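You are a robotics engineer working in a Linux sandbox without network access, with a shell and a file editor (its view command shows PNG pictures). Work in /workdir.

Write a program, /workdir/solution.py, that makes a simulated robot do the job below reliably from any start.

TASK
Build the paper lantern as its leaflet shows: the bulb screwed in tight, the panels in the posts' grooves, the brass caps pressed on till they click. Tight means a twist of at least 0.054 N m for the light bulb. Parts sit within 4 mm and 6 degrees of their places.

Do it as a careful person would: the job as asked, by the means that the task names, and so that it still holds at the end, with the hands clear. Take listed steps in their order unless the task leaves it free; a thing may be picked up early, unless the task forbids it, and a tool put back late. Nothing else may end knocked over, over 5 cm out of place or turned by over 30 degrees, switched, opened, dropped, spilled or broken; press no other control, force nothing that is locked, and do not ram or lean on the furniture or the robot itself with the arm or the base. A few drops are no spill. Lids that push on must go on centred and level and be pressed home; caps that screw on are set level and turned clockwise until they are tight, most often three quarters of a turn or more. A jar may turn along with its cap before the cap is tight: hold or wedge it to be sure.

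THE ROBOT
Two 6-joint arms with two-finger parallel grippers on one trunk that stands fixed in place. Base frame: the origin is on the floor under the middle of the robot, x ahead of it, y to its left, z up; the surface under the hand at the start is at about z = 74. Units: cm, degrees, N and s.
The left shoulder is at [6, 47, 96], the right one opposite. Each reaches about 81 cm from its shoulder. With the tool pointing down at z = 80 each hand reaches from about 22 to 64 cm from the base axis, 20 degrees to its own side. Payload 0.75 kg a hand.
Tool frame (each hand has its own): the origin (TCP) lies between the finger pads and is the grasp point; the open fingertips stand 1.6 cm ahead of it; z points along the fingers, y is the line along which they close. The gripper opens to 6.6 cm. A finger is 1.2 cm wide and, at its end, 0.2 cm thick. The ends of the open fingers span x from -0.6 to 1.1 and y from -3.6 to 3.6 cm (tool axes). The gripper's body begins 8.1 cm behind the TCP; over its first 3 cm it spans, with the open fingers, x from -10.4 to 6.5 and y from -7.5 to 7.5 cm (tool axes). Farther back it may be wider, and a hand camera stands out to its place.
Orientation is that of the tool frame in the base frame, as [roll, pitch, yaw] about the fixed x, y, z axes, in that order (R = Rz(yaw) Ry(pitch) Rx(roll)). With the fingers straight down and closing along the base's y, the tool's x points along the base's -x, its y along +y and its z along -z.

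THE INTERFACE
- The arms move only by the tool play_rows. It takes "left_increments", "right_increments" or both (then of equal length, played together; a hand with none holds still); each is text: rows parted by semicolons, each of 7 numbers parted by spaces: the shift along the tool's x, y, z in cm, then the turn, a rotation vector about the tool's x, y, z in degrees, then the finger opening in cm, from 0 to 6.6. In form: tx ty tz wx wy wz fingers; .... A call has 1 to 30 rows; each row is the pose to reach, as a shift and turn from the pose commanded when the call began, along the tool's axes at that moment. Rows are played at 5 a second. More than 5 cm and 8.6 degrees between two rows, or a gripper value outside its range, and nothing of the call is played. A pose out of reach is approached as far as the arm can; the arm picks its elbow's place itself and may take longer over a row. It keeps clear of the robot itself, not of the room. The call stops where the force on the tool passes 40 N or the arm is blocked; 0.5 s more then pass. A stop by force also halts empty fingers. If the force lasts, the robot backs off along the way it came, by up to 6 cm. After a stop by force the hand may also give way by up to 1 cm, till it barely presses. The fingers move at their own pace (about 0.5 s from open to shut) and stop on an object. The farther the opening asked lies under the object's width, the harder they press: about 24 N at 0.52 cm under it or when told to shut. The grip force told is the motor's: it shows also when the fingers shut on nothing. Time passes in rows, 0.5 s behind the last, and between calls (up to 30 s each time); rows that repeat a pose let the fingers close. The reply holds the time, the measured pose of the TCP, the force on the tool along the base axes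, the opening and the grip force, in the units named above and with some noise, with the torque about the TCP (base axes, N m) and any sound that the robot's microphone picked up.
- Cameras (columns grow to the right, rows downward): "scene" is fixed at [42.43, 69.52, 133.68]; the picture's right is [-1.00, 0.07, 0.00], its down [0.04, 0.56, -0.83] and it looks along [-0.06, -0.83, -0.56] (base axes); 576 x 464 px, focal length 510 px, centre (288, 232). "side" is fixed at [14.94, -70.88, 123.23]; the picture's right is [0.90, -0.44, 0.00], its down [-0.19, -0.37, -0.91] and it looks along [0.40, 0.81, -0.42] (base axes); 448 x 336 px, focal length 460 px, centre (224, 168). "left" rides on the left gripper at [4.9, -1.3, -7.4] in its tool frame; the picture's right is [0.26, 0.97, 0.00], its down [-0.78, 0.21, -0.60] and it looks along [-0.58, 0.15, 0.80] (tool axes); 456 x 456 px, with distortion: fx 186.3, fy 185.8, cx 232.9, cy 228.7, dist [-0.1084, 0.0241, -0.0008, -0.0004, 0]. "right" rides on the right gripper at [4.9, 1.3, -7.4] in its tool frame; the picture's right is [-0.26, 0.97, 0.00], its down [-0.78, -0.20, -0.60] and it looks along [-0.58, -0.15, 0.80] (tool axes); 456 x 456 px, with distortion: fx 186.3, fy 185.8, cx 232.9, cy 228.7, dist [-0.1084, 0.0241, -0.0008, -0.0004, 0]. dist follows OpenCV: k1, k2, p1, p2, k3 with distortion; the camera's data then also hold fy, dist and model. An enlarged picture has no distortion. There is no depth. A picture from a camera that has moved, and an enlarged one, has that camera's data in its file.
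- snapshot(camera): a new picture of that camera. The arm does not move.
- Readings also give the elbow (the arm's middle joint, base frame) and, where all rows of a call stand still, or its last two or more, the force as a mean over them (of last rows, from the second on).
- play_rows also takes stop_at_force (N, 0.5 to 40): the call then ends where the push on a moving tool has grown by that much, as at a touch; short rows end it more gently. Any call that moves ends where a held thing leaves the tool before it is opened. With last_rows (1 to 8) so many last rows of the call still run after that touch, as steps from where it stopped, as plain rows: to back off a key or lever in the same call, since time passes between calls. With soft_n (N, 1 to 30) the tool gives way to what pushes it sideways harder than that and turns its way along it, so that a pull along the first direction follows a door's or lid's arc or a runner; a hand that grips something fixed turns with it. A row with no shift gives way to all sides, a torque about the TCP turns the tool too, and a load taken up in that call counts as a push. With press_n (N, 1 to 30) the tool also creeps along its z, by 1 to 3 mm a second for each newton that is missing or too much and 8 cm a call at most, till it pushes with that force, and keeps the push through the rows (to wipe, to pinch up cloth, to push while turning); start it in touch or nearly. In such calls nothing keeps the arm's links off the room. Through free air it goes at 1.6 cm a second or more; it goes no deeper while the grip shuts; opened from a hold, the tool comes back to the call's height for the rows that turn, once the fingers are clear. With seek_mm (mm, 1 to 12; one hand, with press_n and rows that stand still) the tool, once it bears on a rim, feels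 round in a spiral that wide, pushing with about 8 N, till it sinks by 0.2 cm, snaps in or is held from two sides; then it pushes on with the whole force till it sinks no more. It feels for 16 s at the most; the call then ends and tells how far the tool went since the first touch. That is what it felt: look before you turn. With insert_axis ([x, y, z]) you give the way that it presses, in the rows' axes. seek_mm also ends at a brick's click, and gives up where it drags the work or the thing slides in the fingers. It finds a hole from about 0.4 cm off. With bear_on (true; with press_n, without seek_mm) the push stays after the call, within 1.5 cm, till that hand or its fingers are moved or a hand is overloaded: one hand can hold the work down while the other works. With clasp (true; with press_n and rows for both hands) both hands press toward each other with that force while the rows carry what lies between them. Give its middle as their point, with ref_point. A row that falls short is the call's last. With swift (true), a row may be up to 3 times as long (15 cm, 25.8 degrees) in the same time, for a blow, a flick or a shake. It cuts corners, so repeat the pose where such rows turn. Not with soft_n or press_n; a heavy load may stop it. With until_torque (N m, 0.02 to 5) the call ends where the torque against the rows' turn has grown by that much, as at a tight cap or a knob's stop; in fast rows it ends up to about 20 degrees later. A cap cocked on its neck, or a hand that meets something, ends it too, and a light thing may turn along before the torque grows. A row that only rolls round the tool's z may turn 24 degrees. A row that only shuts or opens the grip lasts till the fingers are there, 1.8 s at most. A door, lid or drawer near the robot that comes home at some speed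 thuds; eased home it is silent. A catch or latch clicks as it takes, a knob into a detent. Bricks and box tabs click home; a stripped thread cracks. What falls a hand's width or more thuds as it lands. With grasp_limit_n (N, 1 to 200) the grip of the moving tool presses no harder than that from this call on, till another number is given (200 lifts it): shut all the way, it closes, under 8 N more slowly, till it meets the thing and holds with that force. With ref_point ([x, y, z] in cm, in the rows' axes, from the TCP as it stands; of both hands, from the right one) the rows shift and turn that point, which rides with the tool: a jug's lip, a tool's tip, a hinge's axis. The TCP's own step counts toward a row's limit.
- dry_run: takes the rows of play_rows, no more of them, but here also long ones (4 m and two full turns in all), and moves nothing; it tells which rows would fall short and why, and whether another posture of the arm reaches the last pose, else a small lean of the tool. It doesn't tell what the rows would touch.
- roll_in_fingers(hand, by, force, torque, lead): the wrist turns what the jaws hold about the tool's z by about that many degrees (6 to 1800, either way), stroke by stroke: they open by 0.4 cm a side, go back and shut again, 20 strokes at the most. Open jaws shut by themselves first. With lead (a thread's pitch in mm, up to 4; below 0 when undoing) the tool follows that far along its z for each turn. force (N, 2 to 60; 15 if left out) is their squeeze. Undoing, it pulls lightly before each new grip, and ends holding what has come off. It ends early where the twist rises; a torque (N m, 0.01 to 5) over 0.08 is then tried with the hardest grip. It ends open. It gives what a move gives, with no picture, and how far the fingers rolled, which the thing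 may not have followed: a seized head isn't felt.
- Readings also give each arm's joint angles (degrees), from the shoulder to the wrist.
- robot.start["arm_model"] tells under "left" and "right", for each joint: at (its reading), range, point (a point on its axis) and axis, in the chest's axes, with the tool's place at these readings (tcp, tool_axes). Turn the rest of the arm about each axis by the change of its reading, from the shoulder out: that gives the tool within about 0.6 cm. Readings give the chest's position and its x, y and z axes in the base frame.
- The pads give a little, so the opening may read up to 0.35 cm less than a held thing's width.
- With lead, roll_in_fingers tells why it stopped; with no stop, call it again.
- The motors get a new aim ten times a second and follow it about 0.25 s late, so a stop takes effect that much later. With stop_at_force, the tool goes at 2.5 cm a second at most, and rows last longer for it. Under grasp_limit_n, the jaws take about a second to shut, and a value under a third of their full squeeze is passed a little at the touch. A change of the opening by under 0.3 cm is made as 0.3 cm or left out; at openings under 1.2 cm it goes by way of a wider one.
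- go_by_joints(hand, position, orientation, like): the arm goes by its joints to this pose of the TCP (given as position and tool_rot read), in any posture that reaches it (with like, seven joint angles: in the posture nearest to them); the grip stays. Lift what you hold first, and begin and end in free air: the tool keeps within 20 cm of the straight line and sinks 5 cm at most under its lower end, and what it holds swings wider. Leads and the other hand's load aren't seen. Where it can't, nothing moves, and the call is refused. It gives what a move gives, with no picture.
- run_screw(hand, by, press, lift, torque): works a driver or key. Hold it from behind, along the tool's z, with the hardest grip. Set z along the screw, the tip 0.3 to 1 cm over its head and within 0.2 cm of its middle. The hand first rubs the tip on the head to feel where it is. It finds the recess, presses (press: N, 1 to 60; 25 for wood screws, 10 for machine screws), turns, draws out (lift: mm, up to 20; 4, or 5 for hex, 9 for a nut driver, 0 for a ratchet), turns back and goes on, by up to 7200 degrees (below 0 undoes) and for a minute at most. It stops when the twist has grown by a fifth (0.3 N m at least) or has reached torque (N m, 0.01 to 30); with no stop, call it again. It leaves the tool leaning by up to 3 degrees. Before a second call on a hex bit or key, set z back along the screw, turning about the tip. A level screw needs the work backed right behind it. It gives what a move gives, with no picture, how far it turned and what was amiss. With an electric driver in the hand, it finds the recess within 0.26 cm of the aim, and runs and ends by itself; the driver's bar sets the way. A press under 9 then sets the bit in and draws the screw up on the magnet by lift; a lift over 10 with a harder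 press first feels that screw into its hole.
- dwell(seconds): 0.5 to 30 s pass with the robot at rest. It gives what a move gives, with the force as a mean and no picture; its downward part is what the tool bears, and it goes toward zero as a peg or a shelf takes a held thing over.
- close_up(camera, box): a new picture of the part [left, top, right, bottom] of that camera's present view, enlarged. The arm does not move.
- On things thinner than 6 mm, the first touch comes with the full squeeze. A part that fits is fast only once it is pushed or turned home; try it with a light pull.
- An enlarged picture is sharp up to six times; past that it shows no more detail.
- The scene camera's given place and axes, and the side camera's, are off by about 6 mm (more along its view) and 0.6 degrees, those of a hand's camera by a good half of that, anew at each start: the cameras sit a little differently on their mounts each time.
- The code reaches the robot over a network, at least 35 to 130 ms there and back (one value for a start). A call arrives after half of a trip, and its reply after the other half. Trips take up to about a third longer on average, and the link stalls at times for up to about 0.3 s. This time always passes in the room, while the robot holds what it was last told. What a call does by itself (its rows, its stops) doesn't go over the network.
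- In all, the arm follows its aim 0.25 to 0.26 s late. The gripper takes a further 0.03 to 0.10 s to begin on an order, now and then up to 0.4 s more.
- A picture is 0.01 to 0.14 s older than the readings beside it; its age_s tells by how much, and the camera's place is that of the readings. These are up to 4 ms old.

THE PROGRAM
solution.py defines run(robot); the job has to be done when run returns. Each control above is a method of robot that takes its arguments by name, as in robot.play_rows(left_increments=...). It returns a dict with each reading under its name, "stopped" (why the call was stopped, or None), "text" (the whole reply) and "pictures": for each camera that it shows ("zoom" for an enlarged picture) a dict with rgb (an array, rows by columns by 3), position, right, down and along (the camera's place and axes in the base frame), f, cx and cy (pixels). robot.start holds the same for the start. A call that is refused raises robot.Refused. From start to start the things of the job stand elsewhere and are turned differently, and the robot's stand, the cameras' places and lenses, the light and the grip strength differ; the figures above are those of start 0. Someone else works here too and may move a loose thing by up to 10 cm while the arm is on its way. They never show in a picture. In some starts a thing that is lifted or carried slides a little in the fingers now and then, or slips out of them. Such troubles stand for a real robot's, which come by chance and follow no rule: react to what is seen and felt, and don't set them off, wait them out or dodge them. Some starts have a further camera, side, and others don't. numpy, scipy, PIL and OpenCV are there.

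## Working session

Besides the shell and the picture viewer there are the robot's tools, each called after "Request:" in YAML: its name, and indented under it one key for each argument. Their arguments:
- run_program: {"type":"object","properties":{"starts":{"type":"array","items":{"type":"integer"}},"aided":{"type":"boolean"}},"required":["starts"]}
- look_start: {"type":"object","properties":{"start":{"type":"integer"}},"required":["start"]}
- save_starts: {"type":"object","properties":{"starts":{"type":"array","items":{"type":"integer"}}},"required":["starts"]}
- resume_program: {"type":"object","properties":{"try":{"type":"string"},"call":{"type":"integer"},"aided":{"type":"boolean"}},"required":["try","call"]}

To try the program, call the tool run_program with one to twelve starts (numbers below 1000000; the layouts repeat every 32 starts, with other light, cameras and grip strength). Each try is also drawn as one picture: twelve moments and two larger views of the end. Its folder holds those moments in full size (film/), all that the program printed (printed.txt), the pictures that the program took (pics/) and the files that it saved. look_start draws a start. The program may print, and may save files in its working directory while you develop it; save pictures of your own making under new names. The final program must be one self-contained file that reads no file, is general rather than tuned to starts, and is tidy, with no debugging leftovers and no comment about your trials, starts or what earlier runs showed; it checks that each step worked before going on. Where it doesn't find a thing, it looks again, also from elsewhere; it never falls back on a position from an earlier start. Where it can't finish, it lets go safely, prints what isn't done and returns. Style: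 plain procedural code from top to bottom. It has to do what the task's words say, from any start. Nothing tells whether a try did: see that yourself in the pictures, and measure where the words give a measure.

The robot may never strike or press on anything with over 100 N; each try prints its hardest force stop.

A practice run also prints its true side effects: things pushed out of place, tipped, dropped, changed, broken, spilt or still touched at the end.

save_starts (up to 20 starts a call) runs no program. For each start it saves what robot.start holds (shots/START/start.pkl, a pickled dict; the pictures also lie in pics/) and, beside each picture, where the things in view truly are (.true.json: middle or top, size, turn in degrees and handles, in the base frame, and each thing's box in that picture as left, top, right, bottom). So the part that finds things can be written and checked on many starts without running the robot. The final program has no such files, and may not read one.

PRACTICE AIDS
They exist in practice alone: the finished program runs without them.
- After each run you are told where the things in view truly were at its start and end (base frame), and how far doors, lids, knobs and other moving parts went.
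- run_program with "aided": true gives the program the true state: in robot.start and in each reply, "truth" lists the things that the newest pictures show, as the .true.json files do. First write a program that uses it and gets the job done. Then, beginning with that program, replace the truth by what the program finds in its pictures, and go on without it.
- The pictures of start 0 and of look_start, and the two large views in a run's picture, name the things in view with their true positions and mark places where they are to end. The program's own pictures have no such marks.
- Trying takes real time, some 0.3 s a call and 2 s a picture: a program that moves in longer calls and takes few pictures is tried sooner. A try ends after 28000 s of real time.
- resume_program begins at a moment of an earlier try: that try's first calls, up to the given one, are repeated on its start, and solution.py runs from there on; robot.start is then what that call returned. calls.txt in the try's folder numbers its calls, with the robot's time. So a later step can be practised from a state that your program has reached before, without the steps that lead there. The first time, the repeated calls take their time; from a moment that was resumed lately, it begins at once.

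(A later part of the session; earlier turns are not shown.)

Request:
run_program:
  starts: [5]

```text
start 5: the program ran to its end; ended at 1 s after 12 calls; force stops 0; side effects: none; picture: runs/002_start5/film.png
truly, at the start (base frame, cm): lantern base middle [47.5, 8.6, 76.4], turned 99.0 degrees; lantern post middle [35.5, 28.3, 82.8], turned -90.0 degrees; lantern post middle [35.5, 23.1, 82.8], turned 90.0 degrees; lantern post middle [35.5, 17.9, 82.8], turned 0.0 degrees; lantern post middle [35.5, 12.7, 82.8], turned -90.0 degrees; paper panel middle [47.3, 25.0, 81.1], turned -90.0 degrees; paper panel middle [51.7, 25.0, 81.1], turned -90.0 degrees; paper panel middle [55.3, 25.0, 81.1], turned -90.0 degrees; paper panel middle [59.7, 25.0, 81.1], turned -90.0 degrees; lantern top frame middle [50.4, -13.2, 76.3], turned -177.0 degrees; light bulb middle [61.4, -4.5, 75.5], turned -105.0 degrees; brass post cap middle [67.2, 8.1, 74.8], turned 142.0 degrees; brass post cap middle [33.9, -4.3, 74.8], turned 4.0 degrees; brass post cap middle [29.9, 25.1, 74.8], turned 36.0 degrees; brass post cap middle [43.3, 20.2, 74.8], turned 136.0 degrees; yellow valve middle [36.6, -24.3, 78.2], turned -90.0 degrees
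truly, at the end (base frame, cm): lantern base middle [47.5, 8.6, 76.4], turned 99.0 degrees; lantern post middle [35.5, 28.3, 82.8], turned -90.0 degrees; lantern post middle [35.5, 23.1, 82.8], turned 90.0 degrees; lantern post middle [35.5, 17.9, 82.8], turned 0.0 degrees; lantern post middle [35.5, 12.7, 82.8], turned -90.0 degrees; paper panel middle [47.3, 25.0, 81.1], turned -90.0 degrees; paper panel middle [51.7, 25.0, 81.1], turned -90.0 degrees; paper panel middle [55.3, 25.0, 81.1], turned -90.0 degrees; paper panel middle [59.7, 25.0, 81.1], turned -90.0 degrees; lantern top frame middle [50.4, -13.2, 76.3], turned -177.0 degrees; light bulb middle [61.4, -4.5, 75.5], turned -105.0 degrees; brass post cap middle [67.2, 8.1, 74.8], turned 142.0 degrees; brass post cap middle [33.9, -4.3, 74.8], turned 4.0 degrees; brass post cap middle [29.9, 25.1, 74.8], turned 36.0 degrees; brass post cap middle [43.3, 20.2, 74.8], turned 136.0 degrees; yellow valve middle [36.6, -24.3, 78.2], turned -90.0 degrees
, 135.35]), 'right': array([ 0.8815, -0.4722,  0.    ]), 'down': array([-0.2581, -0.4818, -0.8374]), 'along': array([ 0.3954,  0.7382, -0.5466]), 'f': 1971.7, 'cx': -290.5, 'cy': 222.7, 'age_s': 0.034}
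5 (464, 576, 3) {'position': array([ 16.48, -59.85, 135.35]), 'right': array([ 0.8815, -0.4722,  0.    ]), 'down': array([-0.2581, -0.4818, -0.8374]), 'along': array([ 0.3954,  0.7382, -0.5466]), 'f': 2366.1, 'cx': 410.5, 'cy': 26.0, 'age_s': 0.047}
6 (464, 576, 3) {'position': array([ 16.48, -59.85, 135.35]), 'right': array([ 0.8815, -0.4722,  0.    ]), 'down': array([-0.2581, -0.4818, -0.8374]), 'along': array([ 0.3954,  0.7382, -0.5466]), 'f': 2294.7, 'cx': 100.8, 'cy': -300.8, 'age_s': 0.038}
7 (464, 576, 3) {'position': array([ 16.48, -59.85, 135.35]), 'right': array([ 0.8815, -0.4722,  0.    ]), 'down': array([-0.2581, -0.4818, -0.8374]), 'along': array([ 0.3954,  0.7382, -0.5466]), 'f': 2275.1, 'cx': 441.5, 'cy': 364.1, 'age_s': 0.051}
8 (464, 576, 3) {'position': array([ 16.48, -59.85, 135.35]), 'right': array([ 0.8815, -0.4722,  0.    ]), 'down': array([-0.2581, -0.4818, -0.8374]), 'along': array([ 0.3954,  0.7382, -0.5466]), 'f': 2275.1, 'cx': 762.7, 'cy': 149.9, 'age_s': 0.031}
9 (464, 576, 3) {'position': array([ 16.48, -59.85, 135.35]), 'right': array([ 0.8815, -0.4722,  0.    ]), 'down': array([-0.2581, -0.4818, -0.8374]), 'along': array([ 0.3954,  0.7382, -0.5466]), 'f': 4225.1, 'cx': 539.9, 'cy': -1047.3, 'age_s': 0.022}
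10 (464, 576, 3) {'position': array([ 16.48, -59.85, 135.35]), 'right': array([ 0.8815, -0.4722,  0.    ]), 'down': array([-0.2581, -0.4818, -0.8374]), 'along': array([ 0.3954,  0.7382, -0.5466]), 'f': 3943.5, 'cx': -250.2, 'cy': -235.1, 'age_s': 0.045}
11 (464, 576, 3) {'position': array([ 16.48, -59.85, 135.35]), 'right': array([ 0.8815, -0.4722,  0.    ]), 'down': array([-0.2581, -0.4818, -0.8374]), 'along': array([ 0.3954,  0.7382, -0.5466]), 'f': 6572.5, 'cx': 1246.9, 'cy': -1319.8, 'age_s': 0.026}
10.31 times; it has an f, cx and cy of its own
['Refused', '__class__', '__copy__', '__deepcopy__', '__delattr__', '__dict__', '__dir__', '__doc__', '__eq__', '__firstlineno__', '__format__', '__ge__', '__getattr__', '__getattribute__', '__getstate__', '__gt__', '__hash__', '__init__', '__init_subclass__', '__le__', '__lt__', '__module__', '__ne__', '__new__', '__reduce__', '__reduce_ex__', '__repr__', '__setattr__', '__sizeof__', '__static_attributes__', '__str__', '__subclasshook__', '__weakref__', '_answer', '_n', 'start']
```

```bash
cd /workdir; ls runs/002_start5 runs/002_start5/pics; cat runs/002_start5/calls.txt | head -5; cat > mont.py <<'EOF'
import sys
from PIL import Image
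def mont(files,out,cols=3,scale=1.0):
    ims=[Image.open(f).convert('RGB') for f in files]
    if scale!=1: ims=[i.resize((int(i.width*scale),int(i.height*scale)),Image.LANCZOS) for i in ims]
    w=max(i.width for i in ims);h=max(i.height for i in ims)
    rows=(len(ims)+cols-1)//cols
    W=Image.new('RGB',(w*cols,h*rows))
    for k,i in enumerate(ims): W.paste(i,((k%cols)*w,(k//cols)*h))
    W.save(out)
if __name__=='__main__':
    mont(sys.argv[4:],sys.argv[1],int(sys.argv[2]),float(sys.argv[3]))
EOF
python3 mont.py /tmp/m.png 2 1.3 $(ls runs/002_start5/pics/*zoom*.png | sed -n 2,5p); python3 mont.py /tmp/m2.png 3 1 $(ls runs/002_start5/pics/*zoom*.png | sed -n 6,12p)
```

```text
runs/002_start5:
calls.txt
film
film.png
pics
printed.txt
solution.py

runs/002_start5/pics:
000_left.json
000_left.png
000_right.json
000_right.png
000_scene.json
000_scene.png
000_side.json
000_side.png
001_zoom.json
001_zoom.png
002_zoom.json
002_zoom.png
003_zoom.json
003_zoom.png
004_zoom.json
004_zoom.png
005_zoom.json
005_zoom.png
006_zoom.json
006_zoom.png
007_zoom.json
007_zoom.png
008_zoom.json
008_zoom.png
009_zoom.json
009_zoom.png
010_zoom.json
010_zoom.png
011_zoom.json
011_zoom.png
012_zoom.json
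012_zoom.png
1 0.1 s close_up
2 0.2 s close_up
3 0.3 s close_up
4 0.3 s close_up
5 0.4 s close_up
```

View /tmp/m.png

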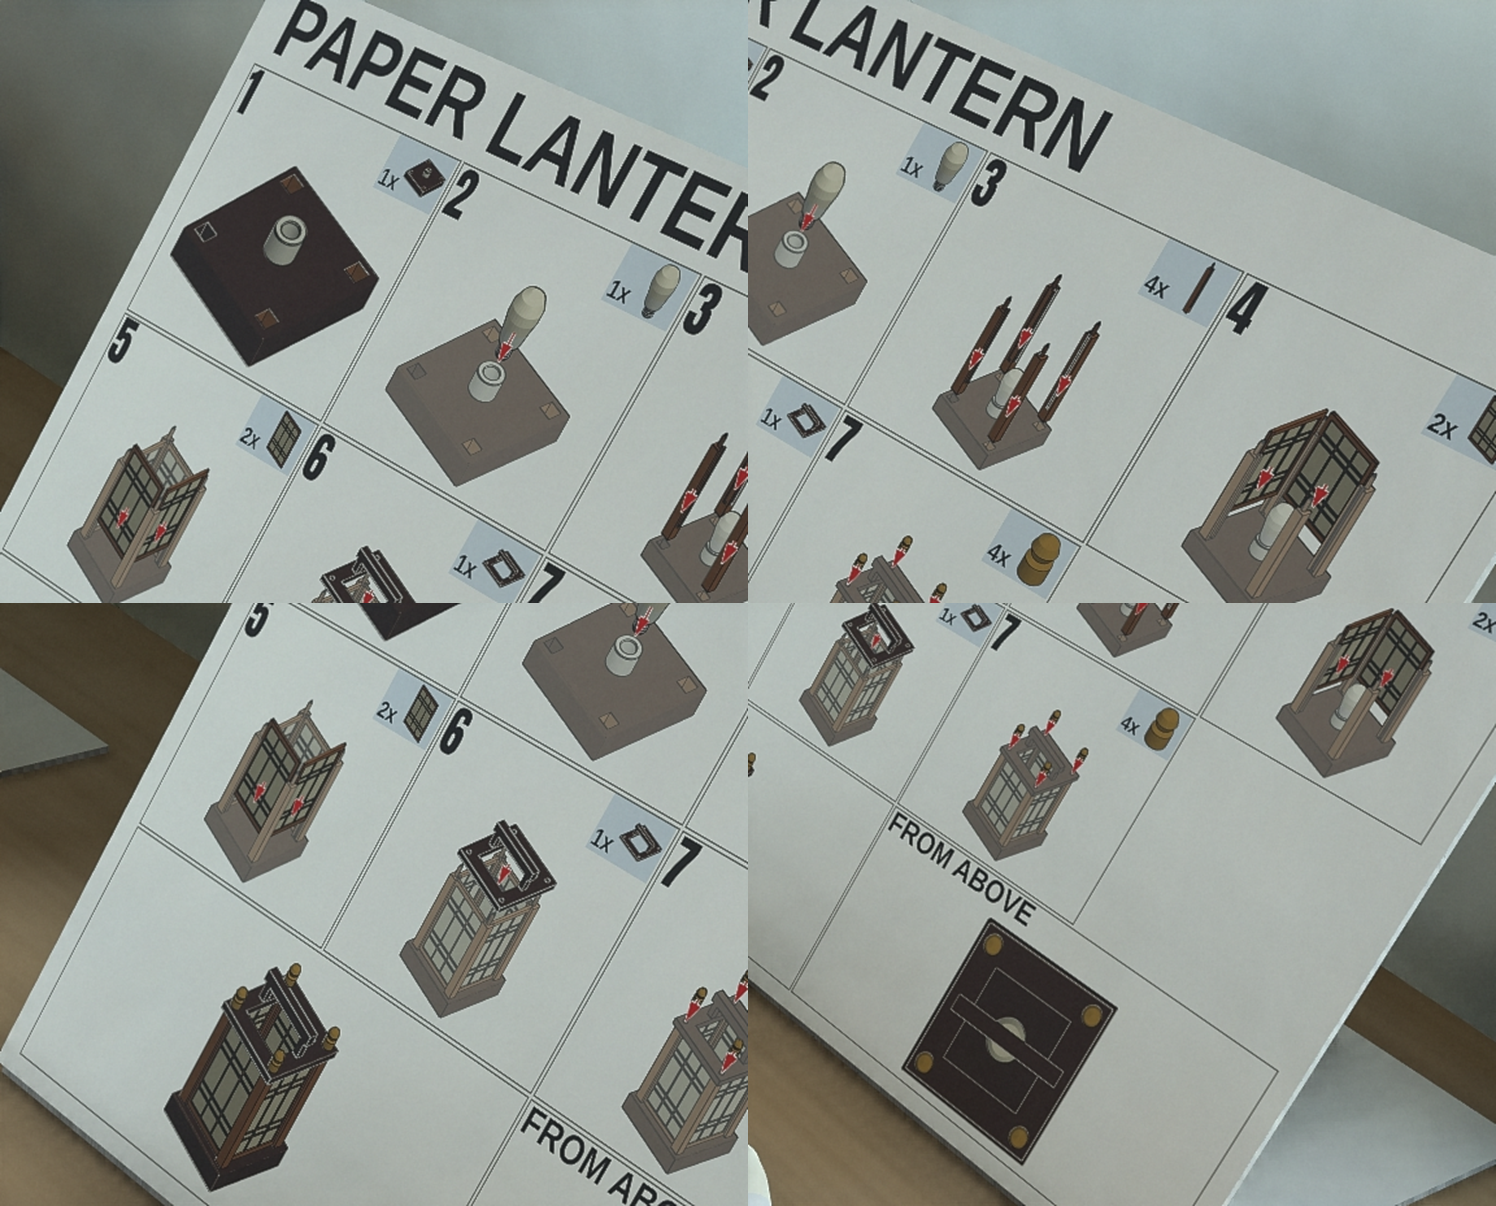

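View /tmp/m2.png

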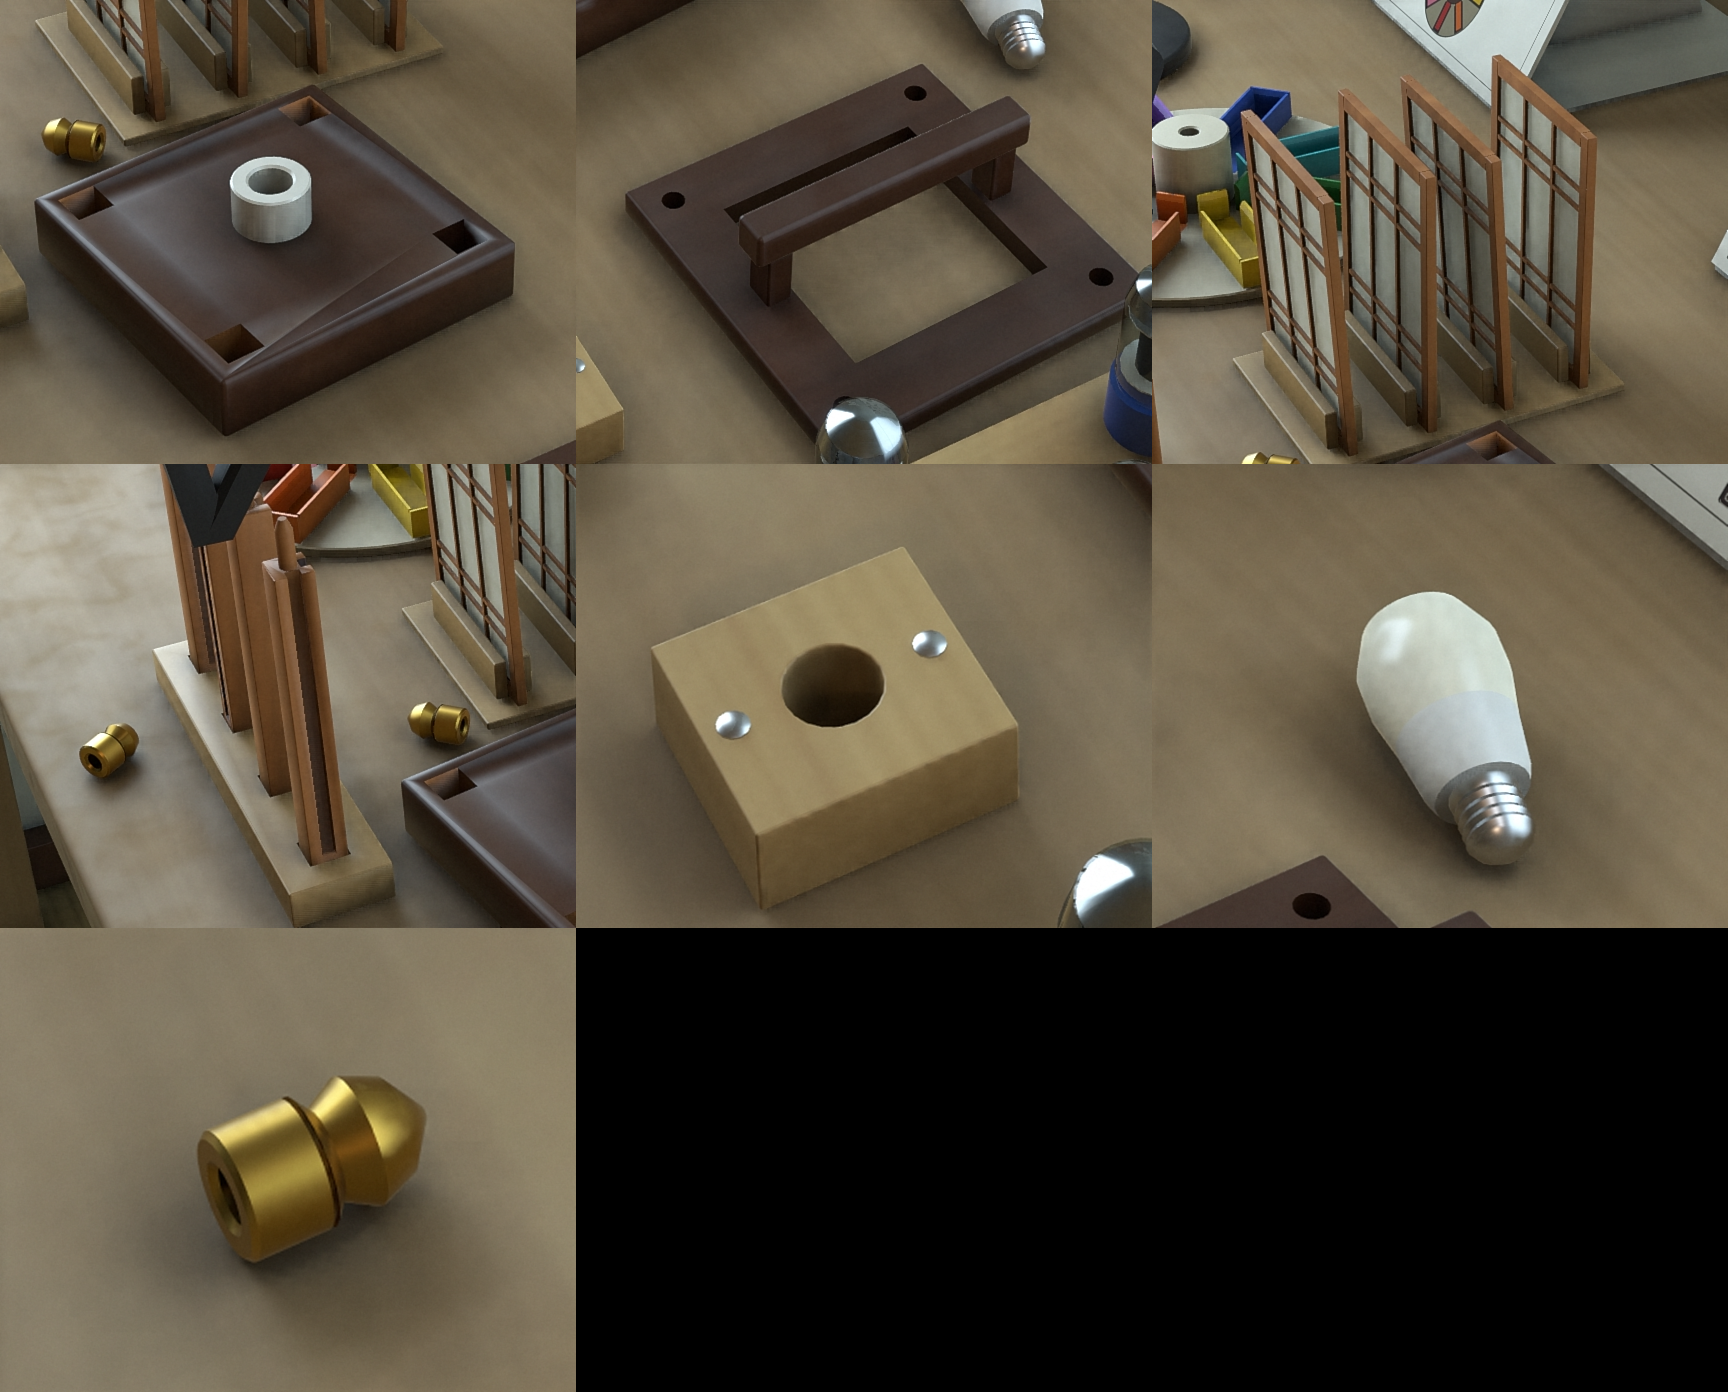

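```bash
cd /workdir; cat > devutil.py <<'EOF'
import json,glob,pickle,numpy as np
def truth(s):
    seen={}
    for f in glob.glob(f'/workdir/shots/{s}/pics/*.true.json'):
        for t in json.load(open(f))['things']:
            seen[(t['name'],tuple(t['centre']))]=t
    return [seen[k] for k in sorted(seen)]
def start(s): return pickle.load(open(f'/workdir/shots/{s}/start.pkl','rb'))
EOF
python3 -c "
from devutil import *
for s in range(16):
    T=truth(s); st=start(s)
    g=lambda n:[t for t in T if t['name']==n]
    p=g('lantern post')[0]['centre']; off=np.array([p[0]-35.5,p[1]-7.7])
    f=lambda t:'(%.0f,%.0f|%d L%.0f R%.0f)'%(t['centre'][0]-off[0],t['centre'][1]-off[1],t['yaw'],np.hypot(t['centre'][0]-6,t['centre'][1]-47),np.hypot(t['centre'][0]-6,t['centre'][1]+47))
    print(s,off.round(1),[t['yaw'] for t in g('lantern post')],'side' in st['pictures'],'base',f(g('lantern base')[0]),'frame',f(g('lantern top frame')[0]),'bulb',[f(t) for t in g('light bulb')][0],'\n     caps',' '.join(f(t) for t in g('brass post cap')), 'scene',st['pictures']['scene']['position'].round(0),st['pictures']['scene']['f'],st['pictures']['scene']['rgb'].shape,st['pictures']['left']['f'])
"
```

```text
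0 [0. 0.] [-90.0, 0.0, 90.0, -90.0] True base (49,0|94 L64 R64) frame (54,-18|-88 L81 R57) bulb (41,-21|72 L77 R44) 
     caps (30,-9|36 L61 R45) (33,1|-7 L53 R55) (43,22|21 L44 R79) (62,-7|-163 L78 R69) scene [ 42.  70. 134.] 509.9 (464, 576, 3) 186.3
1 [  0. -20.] [-90.0, 0.0, 90.0, -90.0] True base (54,2|-177 L81 R56) frame (55,-17|-112 L97 R50) bulb (32,-17|71 L88 R28) 
     caps (37,2|-93 L73 R42) (38,-10|-10 L84 R37) (42,26|105 L54 R64) (43,-8|-53 L84 R42) scene [  19. -111.  165.] 637.4 (464, 576, 3) 186.3
2 [0. 0.] [-90.0, 0.0, 90.0, -90.0] True base (50,4|143 L61 R67) frame (52,-16|-97 L78 R55) bulb (39,-13|-69 L69 R47) 
     caps (31,-5|25 L57 R49) (31,-12|54 L64 R43) (40,-21|67 L76 R43) (63,-3|-24 L76 R72) scene [ 29.  97. 159.] 637.4 (464, 576, 3) 186.3
3 [-5. -5.] [-90.0, 0.0, 90.0, -90.0] True base (58,3|19 L68 R65) frame (58,-15|-96 L82 R54) bulb (44,7|54 L56 R59) 
     caps (41,-8|-29 L67 R46) (44,-22|0 L81 R39) (46,-4|121 L66 R51) (47,-12|153 L74 R46) scene [ 81.  20. 159.] 546.8 (464, 576, 3) 186.3
4 [0. 0.] [-90.0, 0.0, 90.0, -90.0] True base (48,4|-102 L60 R66) frame (49,-16|-4 L76 R53) bulb (60,7|-100 L68 R76) 
     caps (31,3|84 L50 R56) (32,-1|5 L55 R53) (34,-12|112 L65 R45) (42,24|54 L43 R80) scene [ 15.  61. 142.] 617.7 (464, 576, 3) 186.3
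5 [0. 5.] [-90.0, 0.0, 90.0, -90.0] True base (48,4|99 L57 R69) frame (50,-18|-177 L75 R56) bulb (61,-10|-105 L76 R70) 
     caps (30,20|36 L32 R76) (34,-9|4 L58 R51) (43,15|136 L46 R77) (67,3|142 L73 R82) scene [ 16. -60. 135.] 637.4 (464, 576, 3) 186.3
6 [0. 0.] [-90.0, 0.0, 90.0, -90.0] True base (50,3|61 L62 R67) frame (53,-15|-90 L78 R57) bulb (36,-14|-178 L68 R44) 
     caps (29,8|-66 L45 R59) (34,-6|75 L60 R50) (43,-21|-126 L77 R45) (64,-7|177 L79 R70) scene [ 20. -55. 143.] 489.0 (464, 576, 3) 186.3
7 [-5. -5.] [-90.0, 0.0, 90.0, -90.0] True base (58,4|-102 L67 R66) frame (58,-14|165 L81 R55) bulb (43,-2|-29 L63 R51) 
     caps (31,-5|-139 L61 R42) (42,-22|-16 L80 R37) (44,-16|-105 L76 R42) (60,-26|137 L92 R51) scene [ 82. -23. 159.] 429.1 (464, 576, 3) 186.3
8 [  0. -20.] [-90.0, 0.0, 90.0, -90.0] True base (54,2|-133 L80 R56) frame (58,-19|-89 L100 R52) bulb (42,-19|-156 L93 R37) 
     caps (30,28|-2 L46 R60) (38,-12|-142 L85 R36) (40,0|-23 L75 R43) (42,20|-117 L59 R59) scene [ 70. -78. 145.] 516.0 (464, 576, 3) 186.3
9 [  0. -20.] [-90.0, 0.0, 90.0, -90.0] True base (56,4|-125 L81 R59) frame (53,-15|-96 L95 R48) bulb (38,-7|-121 L81 R38) 
     caps (34,32|117 L45 R65) (42,8|-69 L69 R50) (42,19|20 L60 R59) (42,25|-109 L55 R64) scene [ 32.  39. 154.] 494.2 (464, 576, 3) 186.3
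10 [-5. -5.] [-90.0, 0.0, 90.0, -90.0] True base (52,6|-175 L62 R63) frame (53,-17|-19 L80 R49) bulb (36,-3|-84 L61 R47) 
     caps (35,32|-31 L32 R77) (40,10|-87 L51 R60) (43,-5|99 L66 R48) (59,-5|-179 L75 R60) scene [ 22. -59. 150.] 513.2 (464, 576, 3) 186.3
11 [0. 0.] [-90.0, 0.0, 90.0, -90.0] True base (53,3|27 L64 R68) frame (59,-18|-104 L83 R60) bulb (31,-21|-94 L73 R36) 
     caps (34,-10|-156 L63 R47) (41,1|-93 L58 R59) (43,-10|-25 L68 R53) (44,-22|-77 L79 R46) scene [ 65.  48. 162.] 498.0 (464, 576, 3) 186.3
12 [-5. -5.] [-90.0, 0.0, 90.0, -90.0] True base (57,2|150 L67 R64) frame (60,-19|-98 L86 R54) bulb (42,-23|-79 L81 R36) 
     caps (37,-13|87 L70 R39) (40,-4|171 L64 R48) (41,13|7 L49 R63) (41,5|-51 L56 R56) scene [ 24.  62. 141.] 612.2 (464, 576, 3) 186.3
13 [0. 0.] [-90.0, 0.0, 90.0, -90.0] True base (50,-0|179 L65 R64) frame (53,-17|9 L80 R56) bulb (29,-26|-150 L76 R32) 
     caps (28,15|30 L39 R66) (31,0|121 L53 R53) (38,1|24 L56 R57) (62,-6|78 L77 R70) scene [-44. -52. 216.] 637.4 (464, 576, 3) 186.3
14 [-5. -5.] [-90.0, 0.0, 90.0, -90.0] True base (53,3|-92 L65 R61) frame (58,-16|-173 L83 R53) bulb (44,-19|-67 L79 R40) 
     caps (33,38|4 L26 R83) (36,-1|115 L58 R48) (36,-13|-138 L70 R38) (66,6|99 L72 R73) scene [ 32. -73. 134.] 543.5 (464, 576, 3) 186.3
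15 [-5.  0.] [-90.0, 0.0, 90.0, -90.0] True base (46,0|174 L58 R59) frame (56,-18|-166 L79 R54) bulb (64,5|-24 L68 R74) 
     caps (31,-2|65 L53 R49) (32,-9|-122 L60 R43) (43,-12|103 L67 R48) (65,-4|159 L75 R69) scene [ 75. -50. 145.] 484.7 (464, 576, 3) 186.3
```

```bash
mkdir -p /workdir/dev && cd /workdir
cat > solution.py <<'EOF'
import numpy as np, pickle
from scipy.spatial.transform import Rotation as Rot
def pose(p,rpy):
    T=np.eye(4);T[:3,:3]=Rot.from_euler('xyz',rpy,degrees=True).as_matrix();T[:3,3]=p;return T
def run(robot):
    st=robot.start
    cmd={h:pose(st[h+'_position'],st[h+'_tool_rot']) for h in('left','right')}
    log=[]
    def go(h,T,w=6.6,step=2.0,hold=0,show=False,**kw):
        D=np.linalg.inv(cmd[h])@T
        rv=Rot.from_matrix(D[:3,:3]).as_rotvec(degrees=True)
        n=int(max(1,np.ceil(np.linalg.norm(D[:3,3])/step),np.ceil(np.linalg.norm(rv)/6)))
        rows=[list(D[:3,3]*k/n)+list(rv*k/n)+[w] for k in range(1,n+1)]
        rows+=[rows[-1]]*hold
        r=robot.play_rows(**{h+'_increments':';'.join(' '.join('%.4f'%v for v in x) for x in rows)},**kw)
        cmd[h]=T.copy()
        M=pose(r[h+'_position'],r[h+'_tool_rot'])
        e=Rot.from_matrix(M[:3,:3]@T[:3,:3].T).as_rotvec(degrees=True)
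        print(h,'t',r['time_s'],'cmd',T[:3,3].round(2),'err',(M[:3,3]-T[:3,3]).round(2),e.round(1),'F',r[h+'_force'],r['stopped'],list(r['pictures']))
        if show: print(r['text'])
        return r
    h='right'
    go(h,pose([35,-15,100],[180,0,180]),show=True)
    r=robot.dwell(seconds=2); print(r['text'])
    go(h,pose([42,-15,98],[180,0,180]))
    go(h,cmd[h].copy(),hold=4)
    for ax in range(3):
        for sg in (1,-1):
            for k in range(8):
                T=cmd[h].copy();T[ax,3]+=0.1*sg;go(h,T)
    print(robot.dry_run(right_increments='0 0 0 0 0 0 6.6;-30 0 0 0 0 0 6.6')['text'])
    r=robot.go_by_joints(hand='right',position=[40,-20,100],orientation=[180,0,180]);print(r['text'])
EOF
```

```text
(no output)
```

Request:
run_program:
  starts: [0]

```text
start 0: the program ran to its end; ended at 49 s after 54 calls; force stops 0; side effects: none; picture: runs/003_start0/film.png
truly, at the start (base frame, cm): lantern base middle [49.4, 0.5, 76.4], turned 94.0 degrees; lantern post middle [35.5, 23.3, 82.8], turned -90.0 degrees; lantern post middle [35.5, 18.1, 82.8], turned 90.0 degrees; lantern post middle [35.5, 12.9, 82.8], turned 0.0 degrees; lantern post middle [35.5, 7.7, 82.8], turned -90.0 degrees; paper panel middle [47.3, 20.0, 81.1], turned -90.0 degrees; paper panel middle [51.7, 20.0, 81.1], turned -90.0 degrees; paper panel middle [55.3, 20.0, 81.1], turned -90.0 degrees; paper panel middle [59.7, 20.0, 81.1], turned -90.0 degrees; lantern top frame middle [54.3, -17.5, 76.3], turned -88.0 degrees; light bulb middle [41.3, -21.4, 75.5], turned 72.0 degrees; brass post cap middle [32.6, 1.3, 74.8], turned -7.0 degrees; brass post cap middle [42.9, 22.5, 74.8], turned 21.0 degrees; brass post cap middle [29.8, -8.8, 74.8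], turned 36.0 degrees; brass post cap middle [62.2, -6.9, 74.8], turned -163.0 degrees; yellow valve middle [36.6, -29.3, 78.2], turned -90.0 degrees
truly, at the end (base frame, cm): lantern base middle [49.4, 0.5, 76.4], turned 94.0 degrees; lantern post middle [35.5, 23.3, 82.8], turned -90.0 degrees; lantern post middle [35.5, 18.1, 82.8], turned 90.0 degrees; lantern post middle [35.5, 12.9, 82.8], turned 0.0 degrees; lantern post middle [35.5, 7.7, 82.8], turned -90.0 degrees; paper panel middle [47.3, 20.0, 81.1], turned -90.0 degrees; paper panel middle [51.7, 20.0, 81.1], turned -90.0 degrees; paper panel middle [55.3, 20.0, 81.1], turned -90.0 degrees; paper panel middle [59.7, 20.0, 81.1], turned -90.0 degrees; lantern top frame middle [54.3, -17.5, 76.3], turned -88.0 degrees; light bulb middle [41.3, -21.4, 75.5], turned 72.0 degrees; brass post cap middle [32.6, 1.3, 74.8], turned -7.0 degrees; brass post cap middle [42.9, 22.5, 74.8], turned 21.0 degrees; brass post cap middle [29.8, -8.8, 74.8], turned 36.0 degrees; brass post cap middle [62.2, -6.9, 74.8], turned -163.0 degrees; white valve middle [42.2, -29.3, 78.2], turned -90.0 degrees
1, 0.6] None []
right t 34.8 cmd [ 42.  -15.   98.1] err [-0.03  0.07 -0.74] [-0.6  0.7  0.1] F [8.3, 6.7, 0.7] None []
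right t 35.6 cmd [ 42.  -15.   98.2] err [-0.03  0.07 -0.83] [-0.6  0.7  0.1] F [7.1, 6.6, -0.4] None []
right t 36.4 cmd [ 42.  -15.   98.3] err [-0.13 -0.02 -0.91] [-0.8  0.9  0.1] F [0.4, 2.4, -3.5] None []
right t 37.3 cmd [ 42.  -15.   98.4] err [-0.13 -0.02 -1.01] [-0.8  0.9  0.1] F [1.2, 1.1, -3.9] None []
right t 38.1 cmd [ 42.  -15.   98.5] err [-0.16 -0.06 -1.09] [-0.9  1.   0.1] F [0.8, 1.8, -3.9] None []
right t 38.9 cmd [ 42.  -15.   98.6] err [-0.16 -0.05 -1.13] [-0.9  1.   0.2] F [1.0, 2.2, -2.7] None []
right t 39.8 cmd [ 42.  -15.   98.7] err [-0.18 -0.05 -1.08] [-0.9  1.1  0.2] F [1.4, 1.4, -3.8] None []
right t 40.6 cmd [ 42.  -15.   98.8] err [-0.12 -0.04 -1.05] [-0.8  1.   0.2] F [1.1, 0.9, -2.7] None []
right t 41.5 cmd [ 42.  -15.   98.7] err [-0.12 -0.04 -0.95] [-0.8  1.   0.2] F [1.0, 0.2, -3.4] None []
right t 42.3 cmd [ 42.  -15.   98.6] err [-0.12 -0.04 -0.85] [-0.8  1.   0.2] F [2.0, 1.8, -1.8] None []
right t 43.2 cmd [ 42.  -15.   98.5] err [-0.05  0.04 -0.74] [-0.7  0.8  0.2] F [5.4, 4.5, 0.6] None []
right t 44.0 cmd [ 42.  -15.   98.4] err [-0.04  0.04 -0.64] [-0.6  0.8  0.2] F [4.8, 4.1, -0.2] None []
right t 44.8 cmd [ 42.  -15.   98.3] err [ 0.    0.08 -0.57] [-0.5  0.7  0.2] F [5.5, 5.5, 0.4] None []
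right t 45.6 cmd [ 42.  -15.   98.2] err [ 0.01  0.1  -0.49] [-0.4  0.6  0.2] F [6.9, 5.9, 1.1] None []
right t 46.5 cmd [ 42.  -15.   98.1] err [ 0.01  0.09 -0.49] [-0.5  0.6  0.2] F [7.5, 6.7, 2.2] None []
right t 47.3 cmd [ 42. -15.  98.] err [ 0.03  0.08 -0.47] [-0.4  0.5  0.2] F [6.5, 6.2, 2.1] None []
right hand would fall short: row 2 (row 2: the arm is stretched; short by 19.6 cm and 0.0 degrees; no clear posture reaches the last pose from here)
time_s: 48.5
left_position: [35.54, 22.03, 107.41]
left_tool_rot: [179.3, -0.6, 179.9]
left_force: [1.3, -1.0, 2.3]
left_ft_torque: [0.08, 0.16, -0.01]
left_width: 6.6
left_grasp_force: 0.1
left_joint angles: [40.3, 6.1, 0.0, 79.7, -0.1, 95.2, 40.1]
left_elbow: [12.91, 41.12, 125.2]
right_position: [40.08, -19.9, 98.71]
right_tool_rot: [-179.0, -1.3, 179.9]
right_force: [7.1, 4.5, 0.7]
right_ft_torque: [-0.05, -0.01, 0.02]
right_width: 6.6
right_grasp_force: 0.1
right_joint angles: [38.5, 16.9, 0.0, 81.3, 0.1, 83.5, 38.5]
right_elbow: [17.29, -37.99, 123.0]
chest position: [-0.01, 0.01, 96.0]
chest axes: [[1.0, 0.0, 0.0], [0.0, 1.0, 0.0], [0.0, 0.0, 1.0]]
```

```bash
cd /workdir; cat runs/003*/printed.txt | cut -c1-220; ls runs/003*/pics | head -20
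```

```text
right t 1.6 cmd [ 35. -15. 100.] err [ 0.02  0.13 -0.35] [-0.5  0.3  0.2] F [5.3, 6.4, 1.4] None []
time_s: 1.6
left_position: [35.54, 22.03, 107.41]
left_tool_rot: [179.3, -0.6, 179.9]
left_force: [2.4, -1.0, 1.8]
left_ft_torque: [0.08, 0.17, 0.0]
left_width: 6.6
left_grasp_force: 0.0
left_joint angles: [40.3, 6.1, 0.0, 79.7, -0.1, 95.2, 40.1]
left_elbow: [12.91, 41.12, 125.2]
right_position: [35.02, -14.87, 99.65]
right_tool_rot: [-179.5, -0.3, -179.8]
right_force: [5.3, 6.4, 1.4]
right_ft_torque: [-0.11, 0.08, 0.02]
right_width: 6.6
right_grasp_force: 0.0
right_joint angles: [48.0, 15.5, 0.0, 81.6, -0.1, 83.5, 47.7]
right_elbow: [15.19, -36.82, 123.3]
right joints allow a turn about the tool's z of: [120.0, -220.0]
chest position: [-0.01, 0.01, 96.0]
chest axes: [[1.0, 0.0, 0.0], [0.0, 1.0, 0.0], [0.0, 0.0, 1.0]]
time_s: 4.2
left_position: [35.54, 22.03, 107.41]
left_tool_rot: [179.3, -0.6, 179.9]
left_force: [1.8, -1.8, 1.2]
left_mean force: [1.78, -1.51, 1.86]
left_ft_torque: [0.07, 0.13, 0.02]
left_width: 6.6
left_grasp_force: 0.0
left_joint angles: [40.3, 6.1, 0.0, 79.7, -0.1, 95.2, 40.1]
left_elbow: [12.91, 41.12, 125.2]
right_position: [35.0, -14.89, 99.63]
right_tool_rot: [-179.5, -0.4, -179.8]
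right_force: [5.1, 6.9, 0.1]
right_mean force: [5.82, 6.75, 0.77]
right_ft_torque: [-0.12, 0.0, 0.02]
right_width: 6.6
right_grasp_force: 0.2
right_joint angles: [48.0, 15.4, 0.0, 81.7, -0.1, 83.5, 47.7]
right_elbow: [15.19, -36.82, 123.3]
chest position: [-0.01, 0.01, 96.0]
chest axes: [[1.0, 0.0, 0.0], [0.0, 1.0, 0.0], [0.0, 0.0, 1.0]]
right t 5.7 cmd [ 42. -15.  98.] err [-0.15 -0.12  0.26] [ 0.1 -0.1  0. ] F [-6.1, -5.6, -2.7] None []
right t 7.3 cmd [ 42. -15.  98.] err [-0.12 -0.08  0.27] [ 0.2 -0.1  0. ] F [-5.6, -5.0, -2.7] None []
right t 8.1 cmd [ 42.1 -15.   98. ] err [-0.16 -0.04  0.25] [ 0.2 -0.1  0.2] F [-5.7, -4.8, -2.2] None []
right t 8.9 cmd [ 42.2 -15.   98. ] err [-0.12  0.01  0.25] [ 0.2 -0.1  0.2] F [-6.4, -5.8, -2.2] None []
right t 9.8 cmd [ 42.3 -15.   98. ] err [-0.14 -0.02  0.24] [ 0.2 -0.1  0.1] F [-6.2, -5.2, -2.3] None []
right t 10.6 cmd [ 42.4 -15.   98. ] err [-0.16 -0.03  0.23] [ 0.2 -0.1  0.2] F [-5.4, -6.1, -2.3] None []
right t 11.4 cmd [ 42.5 -15.   98. ] err [-0.18 -0.04  0.21] [ 0.1 -0.1  0.2] F [-6.6, -5.4, -2.8] None []
right t 12.3 cmd [ 42.6 -15.   98. ] err [-0.2   0.02  0.22] [ 0.1 -0.1  0.2] F [-6.6, -5.4, -2.7] None []
right t 13.1 cmd [ 42.7 -15.   98. ] err [-0.14  0.03  0.2 ] [ 0.1 -0.1  0.2] F [-7.2, -6.2, -1.9] None []
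right t 13.9 cmd [ 42.8 -15.   98. ] err [-0.17 -0.03  0.22] [ 0.1 -0.1  0.2] F [-5.8, -4.1, -2.0] None []
right t 14.8 cmd [ 42.7 -15.   98. ] err [-0.07 -0.03  0.22] [ 0.1 -0.1  0.2] F [-6.5, -4.8, -2.7] None []
right t 15.6 cmd [ 42.6 -15.   98. ] err [ 0.03 -0.03  0.22] [ 0.1 -0.1  0.2] F [-1.4, -0.5, 0.7] None []
right t 16.4 cmd [ 42.5 -15.   98. ] err [ 0.06 -0.09  0.04] [-0.  -0.   0.2] F [3.5, 4.0, 2.8] None []
right t 17.2 cmd [ 42.4 -15.   98. ] err [ 0.14 -0.08  0.03] [-0.   0.1  0.2] F [3.9, 3.5, 1.8] None []
right t 18.1 cmd [ 42.3 -15.   98. ] err [ 0.12 -0.07 -0.1 ] [-0.1  0.2  0.2] F [4.2, 4.2, 2.0] None []
right t 18.9 cmd [ 42.2 -15.   98. ] err [ 0.09 -0.02 -0.18] [-0.3  0.4  0.2] F [5.5, 4.4, 2.0] None []
right t 19.7 cmd [ 42.1 -15.   98. ] err [ 0.14 -0.08 -0.35] [-0.4  0.5  0.2] F [7.1, 6.8, 1.4] None []
right t 20.6 cmd [ 42. -15.  98.] err [ 0.23 -0.05 -0.38] [-0.3  0.5  0.1] F [6.4, 5.2, 1.4] None []
right t 21.4 cmd [ 42.  -14.9  98. ] err [ 0.23 -0.15 -0.38] [-0.3  0.5  0.1] F [5.7, 4.7, 2.0] None []
right t 22.2 cmd [ 42.  -14.8  98. ] err [ 0.16 -0.15 -0.36] [-0.3  0.5  0.2] F [4.0, 3.2, 0.3] None []
right t 23.1 cmd [ 42.  -14.7  98. ] err [ 0.03 -0.12 -0.37] [-0.4  0.5  0.2] F [-0.3, -1.4, -1.5] None []
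right t 23.9 cmd [ 42.  -14.6  98. ] err [-0.05 -0.12 -0.34] [-0.3  0.4  0.1] F [-2.7, -3.3, -3.5] None []
right t 24.7 cmd [ 42.  -14.5  98. ] err [-0.01 -0.14 -0.21] [-0.2  0.3  0.1] F [-3.9, -2.8, -2.2] None []
right t 25.6 cmd [ 42.  -14.4  98. ] err [-0.02 -0.18 -0.07] [-0.1  0.2  0.1] F [-4.2, -4.7, -2.7] None []
right t 26.4 cmd [ 42.  -14.3  98. ] err [ 0.02 -0.18  0.01] [-0.   0.1  0.1] F [-5.4, -4.8, -2.5] None []
right t 27.2 cmd [ 42.  -14.2  98. ] err [ 0.02 -0.2   0.18] [ 0.1 -0.1  0.1] F [-6.4, -5.4, -1.9] None []
right t 28.0 cmd [ 42.  -14.3  98. ] err [ 0.02 -0.1   0.19] [ 0.1 -0.1  0.1] F [-3.8, -4.2, -1.7] None []
right t 28.9 cmd [ 42.  -14.4  98. ] err [0.02 0.   0.19] [ 0.1 -0.1  0.1] F [1.7, 2.6, 1.4] None []
right t 29.7 cmd [ 42.  -14.5  98. ] err [-0.04  0.06  0.06] [-0.   0.1  0.1] F [3.7, 3.3, 2.0] None []
right t 30.5 cmd [ 42.  -14.6  98. ] err [-0.06  0.14  0.02] [-0.1  0.1  0.1] F [4.3, 4.6, 2.3] None []
right t 31.5 cmd [ 42.  -14.7  98. ] err [-0.11  0.14 -0.18] [-0.2  0.3  0.2] F [4.4, 4.6, 1.8] None []
right t 32.3 cmd [ 42.  -14.8  98. ] err [-0.1   0.17 -0.31] [-0.3  0.4  0.1] F [5.1, 4.8, 1.0] None []
right t 33.1 cmd [ 42.  -14.9  98. ] err [-0.05  0.1  -0.42] [-0.4  0.5  0.2] F [5.5, 4.1, 1.3] None []
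right t 34.0 cmd [ 42. -15.  98.] err [-0.01  0.09 -0.52] [-0.5  0.6  0.1] F [6.1, 6.1, 0.6] None []
right t 34.8 cmd [ 42.  -15.   98.1] err [-0.03  0.07 -0.74] [-0.6  0.7  0.1] F [8.3, 6.7, 0.7] None []
right t 35.6 cmd [ 42.  -15.   98.2] err [-0.03  0.07 -0.83] [-0.6  0.7  0.1] F [7.1, 6.6, -0.4] None []
right t 36.4 cmd [ 42.  -15.   98.3] err [-0.13 -0.02 -0.91] [-0.8  0.9  0.1] F [0.4, 2.4, -3.5] None []
right t 37.3 cmd [ 42.  -15.   98.4] err [-0.13 -0.02 -1.01] [-0.8  0.9  0.1] F [1.2, 1.1, -3.9] None []
right t 38.1 cmd [ 42.  -15.   98.5] err [-0.16 -0.06 -1.09] [-0.9  1.   0.1] F [0.8, 1.8, -3.9] None []
right t 38.9 cmd [ 42.  -15.   98.6] err [-0.16 -0.05 -1.13] [-0.9  1.   0.2] F [1.0, 2.2, -2.7] None []
right t 39.8 cmd [ 42.  -15.   98.7] err [-0.18 -0.05 -1.08] [-0.9  1.1  0.2] F [1.4, 1.4, -3.8] None []
right t 40.6 cmd [ 42.  -15.   98.8] err [-0.12 -0.04 -1.05] [-0.8  1.   0.2] F [1.1, 0.9, -2.7] None []
right t 41.5 cmd [ 42.  -15.   98.7] err [-0.12 -0.04 -0.95] [-0.8  1.   0.2] F [1.0, 0.2, -3.4] None []
right t 42.3 cmd [ 42.  -15.   98.6] err [-0.12 -0.04 -0.85] [-0.8  1.   0.2] F [2.0, 1.8, -1.8] None []
right t 43.2 cmd [ 42.  -15.   98.5] err [-0.05  0.04 -0.74] [-0.7  0.8  0.2] F [5.4, 4.5, 0.6] None []
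right t 44.0 cmd [ 42.  -15.   98.4] err [-0.04  0.04 -0.64] [-0.6  0.8  0.2] F [4.8, 4.1, -0.2] None []
right t 44.8 cmd [ 42.  -15.   98.3] err [ 0.    0.08 -0.57] [-0.5  0.7  0.2] F [5.5, 5.5, 0.4] None []
right t 45.6 cmd [ 42.  -15.   98.2] err [ 0.01  0.1  -0.49] [-0.4  0.6  0.2] F [6.9, 5.9, 1.1] None []
right t 46.5 cmd [ 42.  -15.   98.1] err [ 0.01  0.09 -0.49] [-0.5  0.6  0.2] F [7.5, 6.7, 2.2] None []
right t 47.3 cmd [ 42. -15.  98.] err [ 0.03  0.08 -0.47] [-0.4  0.5  0.2] F [6.5, 6.2, 2.1] None []
right hand would fall short: row 2 (row 2: the arm is stretched; short by 19.6 cm and 0.0 degrees; no clear posture reaches the last pose from here)
time_s: 48.5
left_position: [35.54, 22.03, 107.41]
left_tool_rot: [179.3, -0.6, 179.9]
left_force: [1.3, -1.0, 2.3]
left_ft_torque: [0.08, 0.16, -0.01]
left_width: 6.6
left_grasp_force: 0.1
left_joint angles: [40.3, 6.1, 0.0, 79.7, -0.1, 95.2, 40.1]
left_elbow: [12.91, 41.12, 125.2]
right_position: [40.08, -19.9, 98.71]
right_tool_rot: [-179.0, -1.3, 179.9]
right_force: [7.1, 4.5, 0.7]
right_ft_torque: [-0.05, -0.01, 0.02]
right_width: 6.6
right_grasp_force: 0.1
right_joint angles: [38.5, 16.9, 0.0, 81.3, 0.1, 83.5, 38.5]
right_elbow: [17.29, -37.99, 123.0]
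chest position: [-0.01, 0.01, 96.0]
chest axes: [[1.0, 0.0, 0.0], [0.0, 1.0, 0.0], [0.0, 0.0, 1.0]]
000_left.json
000_left.png
000_right.json
000_right.png
000_scene.json
000_scene.png
000_side.json
000_side.png
```

```bash
cd /workdir; python3 -c "
from devutil import *
from scipy.spatial.transform import Rotation as Rot
np.set_printoptions(precision=3,suppress=True)
for s in (0,6):
  st=start(s)
  for h in ('left','right'):
    m=st['arm_model'][h]; P=np.array(m['point']);A=np.array(m['axis']);q=np.radians(m['at']);tcp=np.array(m['tcp']);R=np.array(m['tool_axes']).T
    for j in range(7):
        if j==2: continue
        M=Rot.from_rotvec(-A[j]/np.linalg.norm(A[j])*q[j]).as_matrix()
        for k in range(j+1,7):
            P[k]=P[j]+M@(P[k]-P[j]);A[k]=M@A[k]
        tcp=P[j]+M@(tcp-P[j]);R=M@R
    print(s,h,P.tolist().__repr__()[:0],P.round(2).tolist(),A.round(3).tolist(),tcp,R.T.round(3).tolist())
"
```

```text
0 left  [[6.0, 47.0, -4.81], [6.0, 47.0, 0.0], [6.0, 47.0, 0.0], [11.96, 47.0, 30.0], [11.96, 47.0, 50.0], [11.96, 46.99, 60.0], [11.96, 47.0, 70.47]] [[0.0, 0.0, -1.0], [0.0, 1.0, 0.0], [0.0, 0.0, 0.0], [0.0, 1.0, 0.0], [-0.0, 0.0, -1.0], [0.0, 1.0, 0.0], [-0.0, 0.0, -1.0]] [11.955 46.997 79.972] [[1.0, -0.001, 0.001], [0.001, 1.0, 0.0], [-0.001, -0.0, 1.0]]
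0 right  [[6.0, -47.0, -4.8], [6.0, -47.0, 0.0], [6.0, -47.0, 0.0], [11.95, -47.0, 30.0], [11.95, -47.0, 50.0], [11.96, -47.0, 60.01], [11.97, -47.0, 70.48]] [[0.0, 0.0, 1.0], [0.0, 1.0, 0.0], [0.0, 0.0, 0.0], [0.0, 1.0, -0.0], [0.0, 0.0, 1.0], [0.0, 1.0, -0.0], [0.0, -0.0, 1.0]] [ 11.962 -46.996  79.98 ] [[1.0, 0.001, 0.001], [-0.001, 1.0, -0.0], [-0.001, 0.0, 1.0]]
6 left  [[6.0, 47.0, -4.81], [6.0, 47.0, 0.0], [6.0, 47.0, 0.0], [11.96, 47.0, 30.0], [11.95, 47.0, 49.99], [11.95, 47.0, 59.99], [11.95, 47.0, 70.47]] [[0.0, 0.0, -1.0], [-0.0, 1.0, 0.0], [0.0, 0.0, 0.0], [-0.0, 1.0, 0.0], [0.0, 0.0, -1.0], [-0.0, 1.0, 0.0], [0.0, 0.0, -1.0]] [11.941 46.993 79.972] [[1.0, -0.001, 0.001], [0.001, 1.0, -0.0], [-0.001, -0.0, 1.0]]
6 right  [[6.0, -47.0, -4.8], [6.0, -47.0, 0.0], [6.0, -47.0, 0.0], [11.96, -47.0, 30.0], [11.96, -47.0, 49.99], [11.96, -47.0, 59.99], [11.95, -46.99, 70.46]] [[0.0, 0.0, 1.0], [-0.0, 1.0, 0.0], [0.0, 0.0, 0.0], [-0.0, 1.0, 0.0], [-0.0, 0.0, 1.0], [-0.0, 1.0, -0.0], [-0.0, 0.0, 1.0]] [ 11.947 -46.995  79.966] [[1.0, 0.001, 0.001], [-0.001, 1.0, -0.0], [-0.001, 0.0, 1.0]]
```

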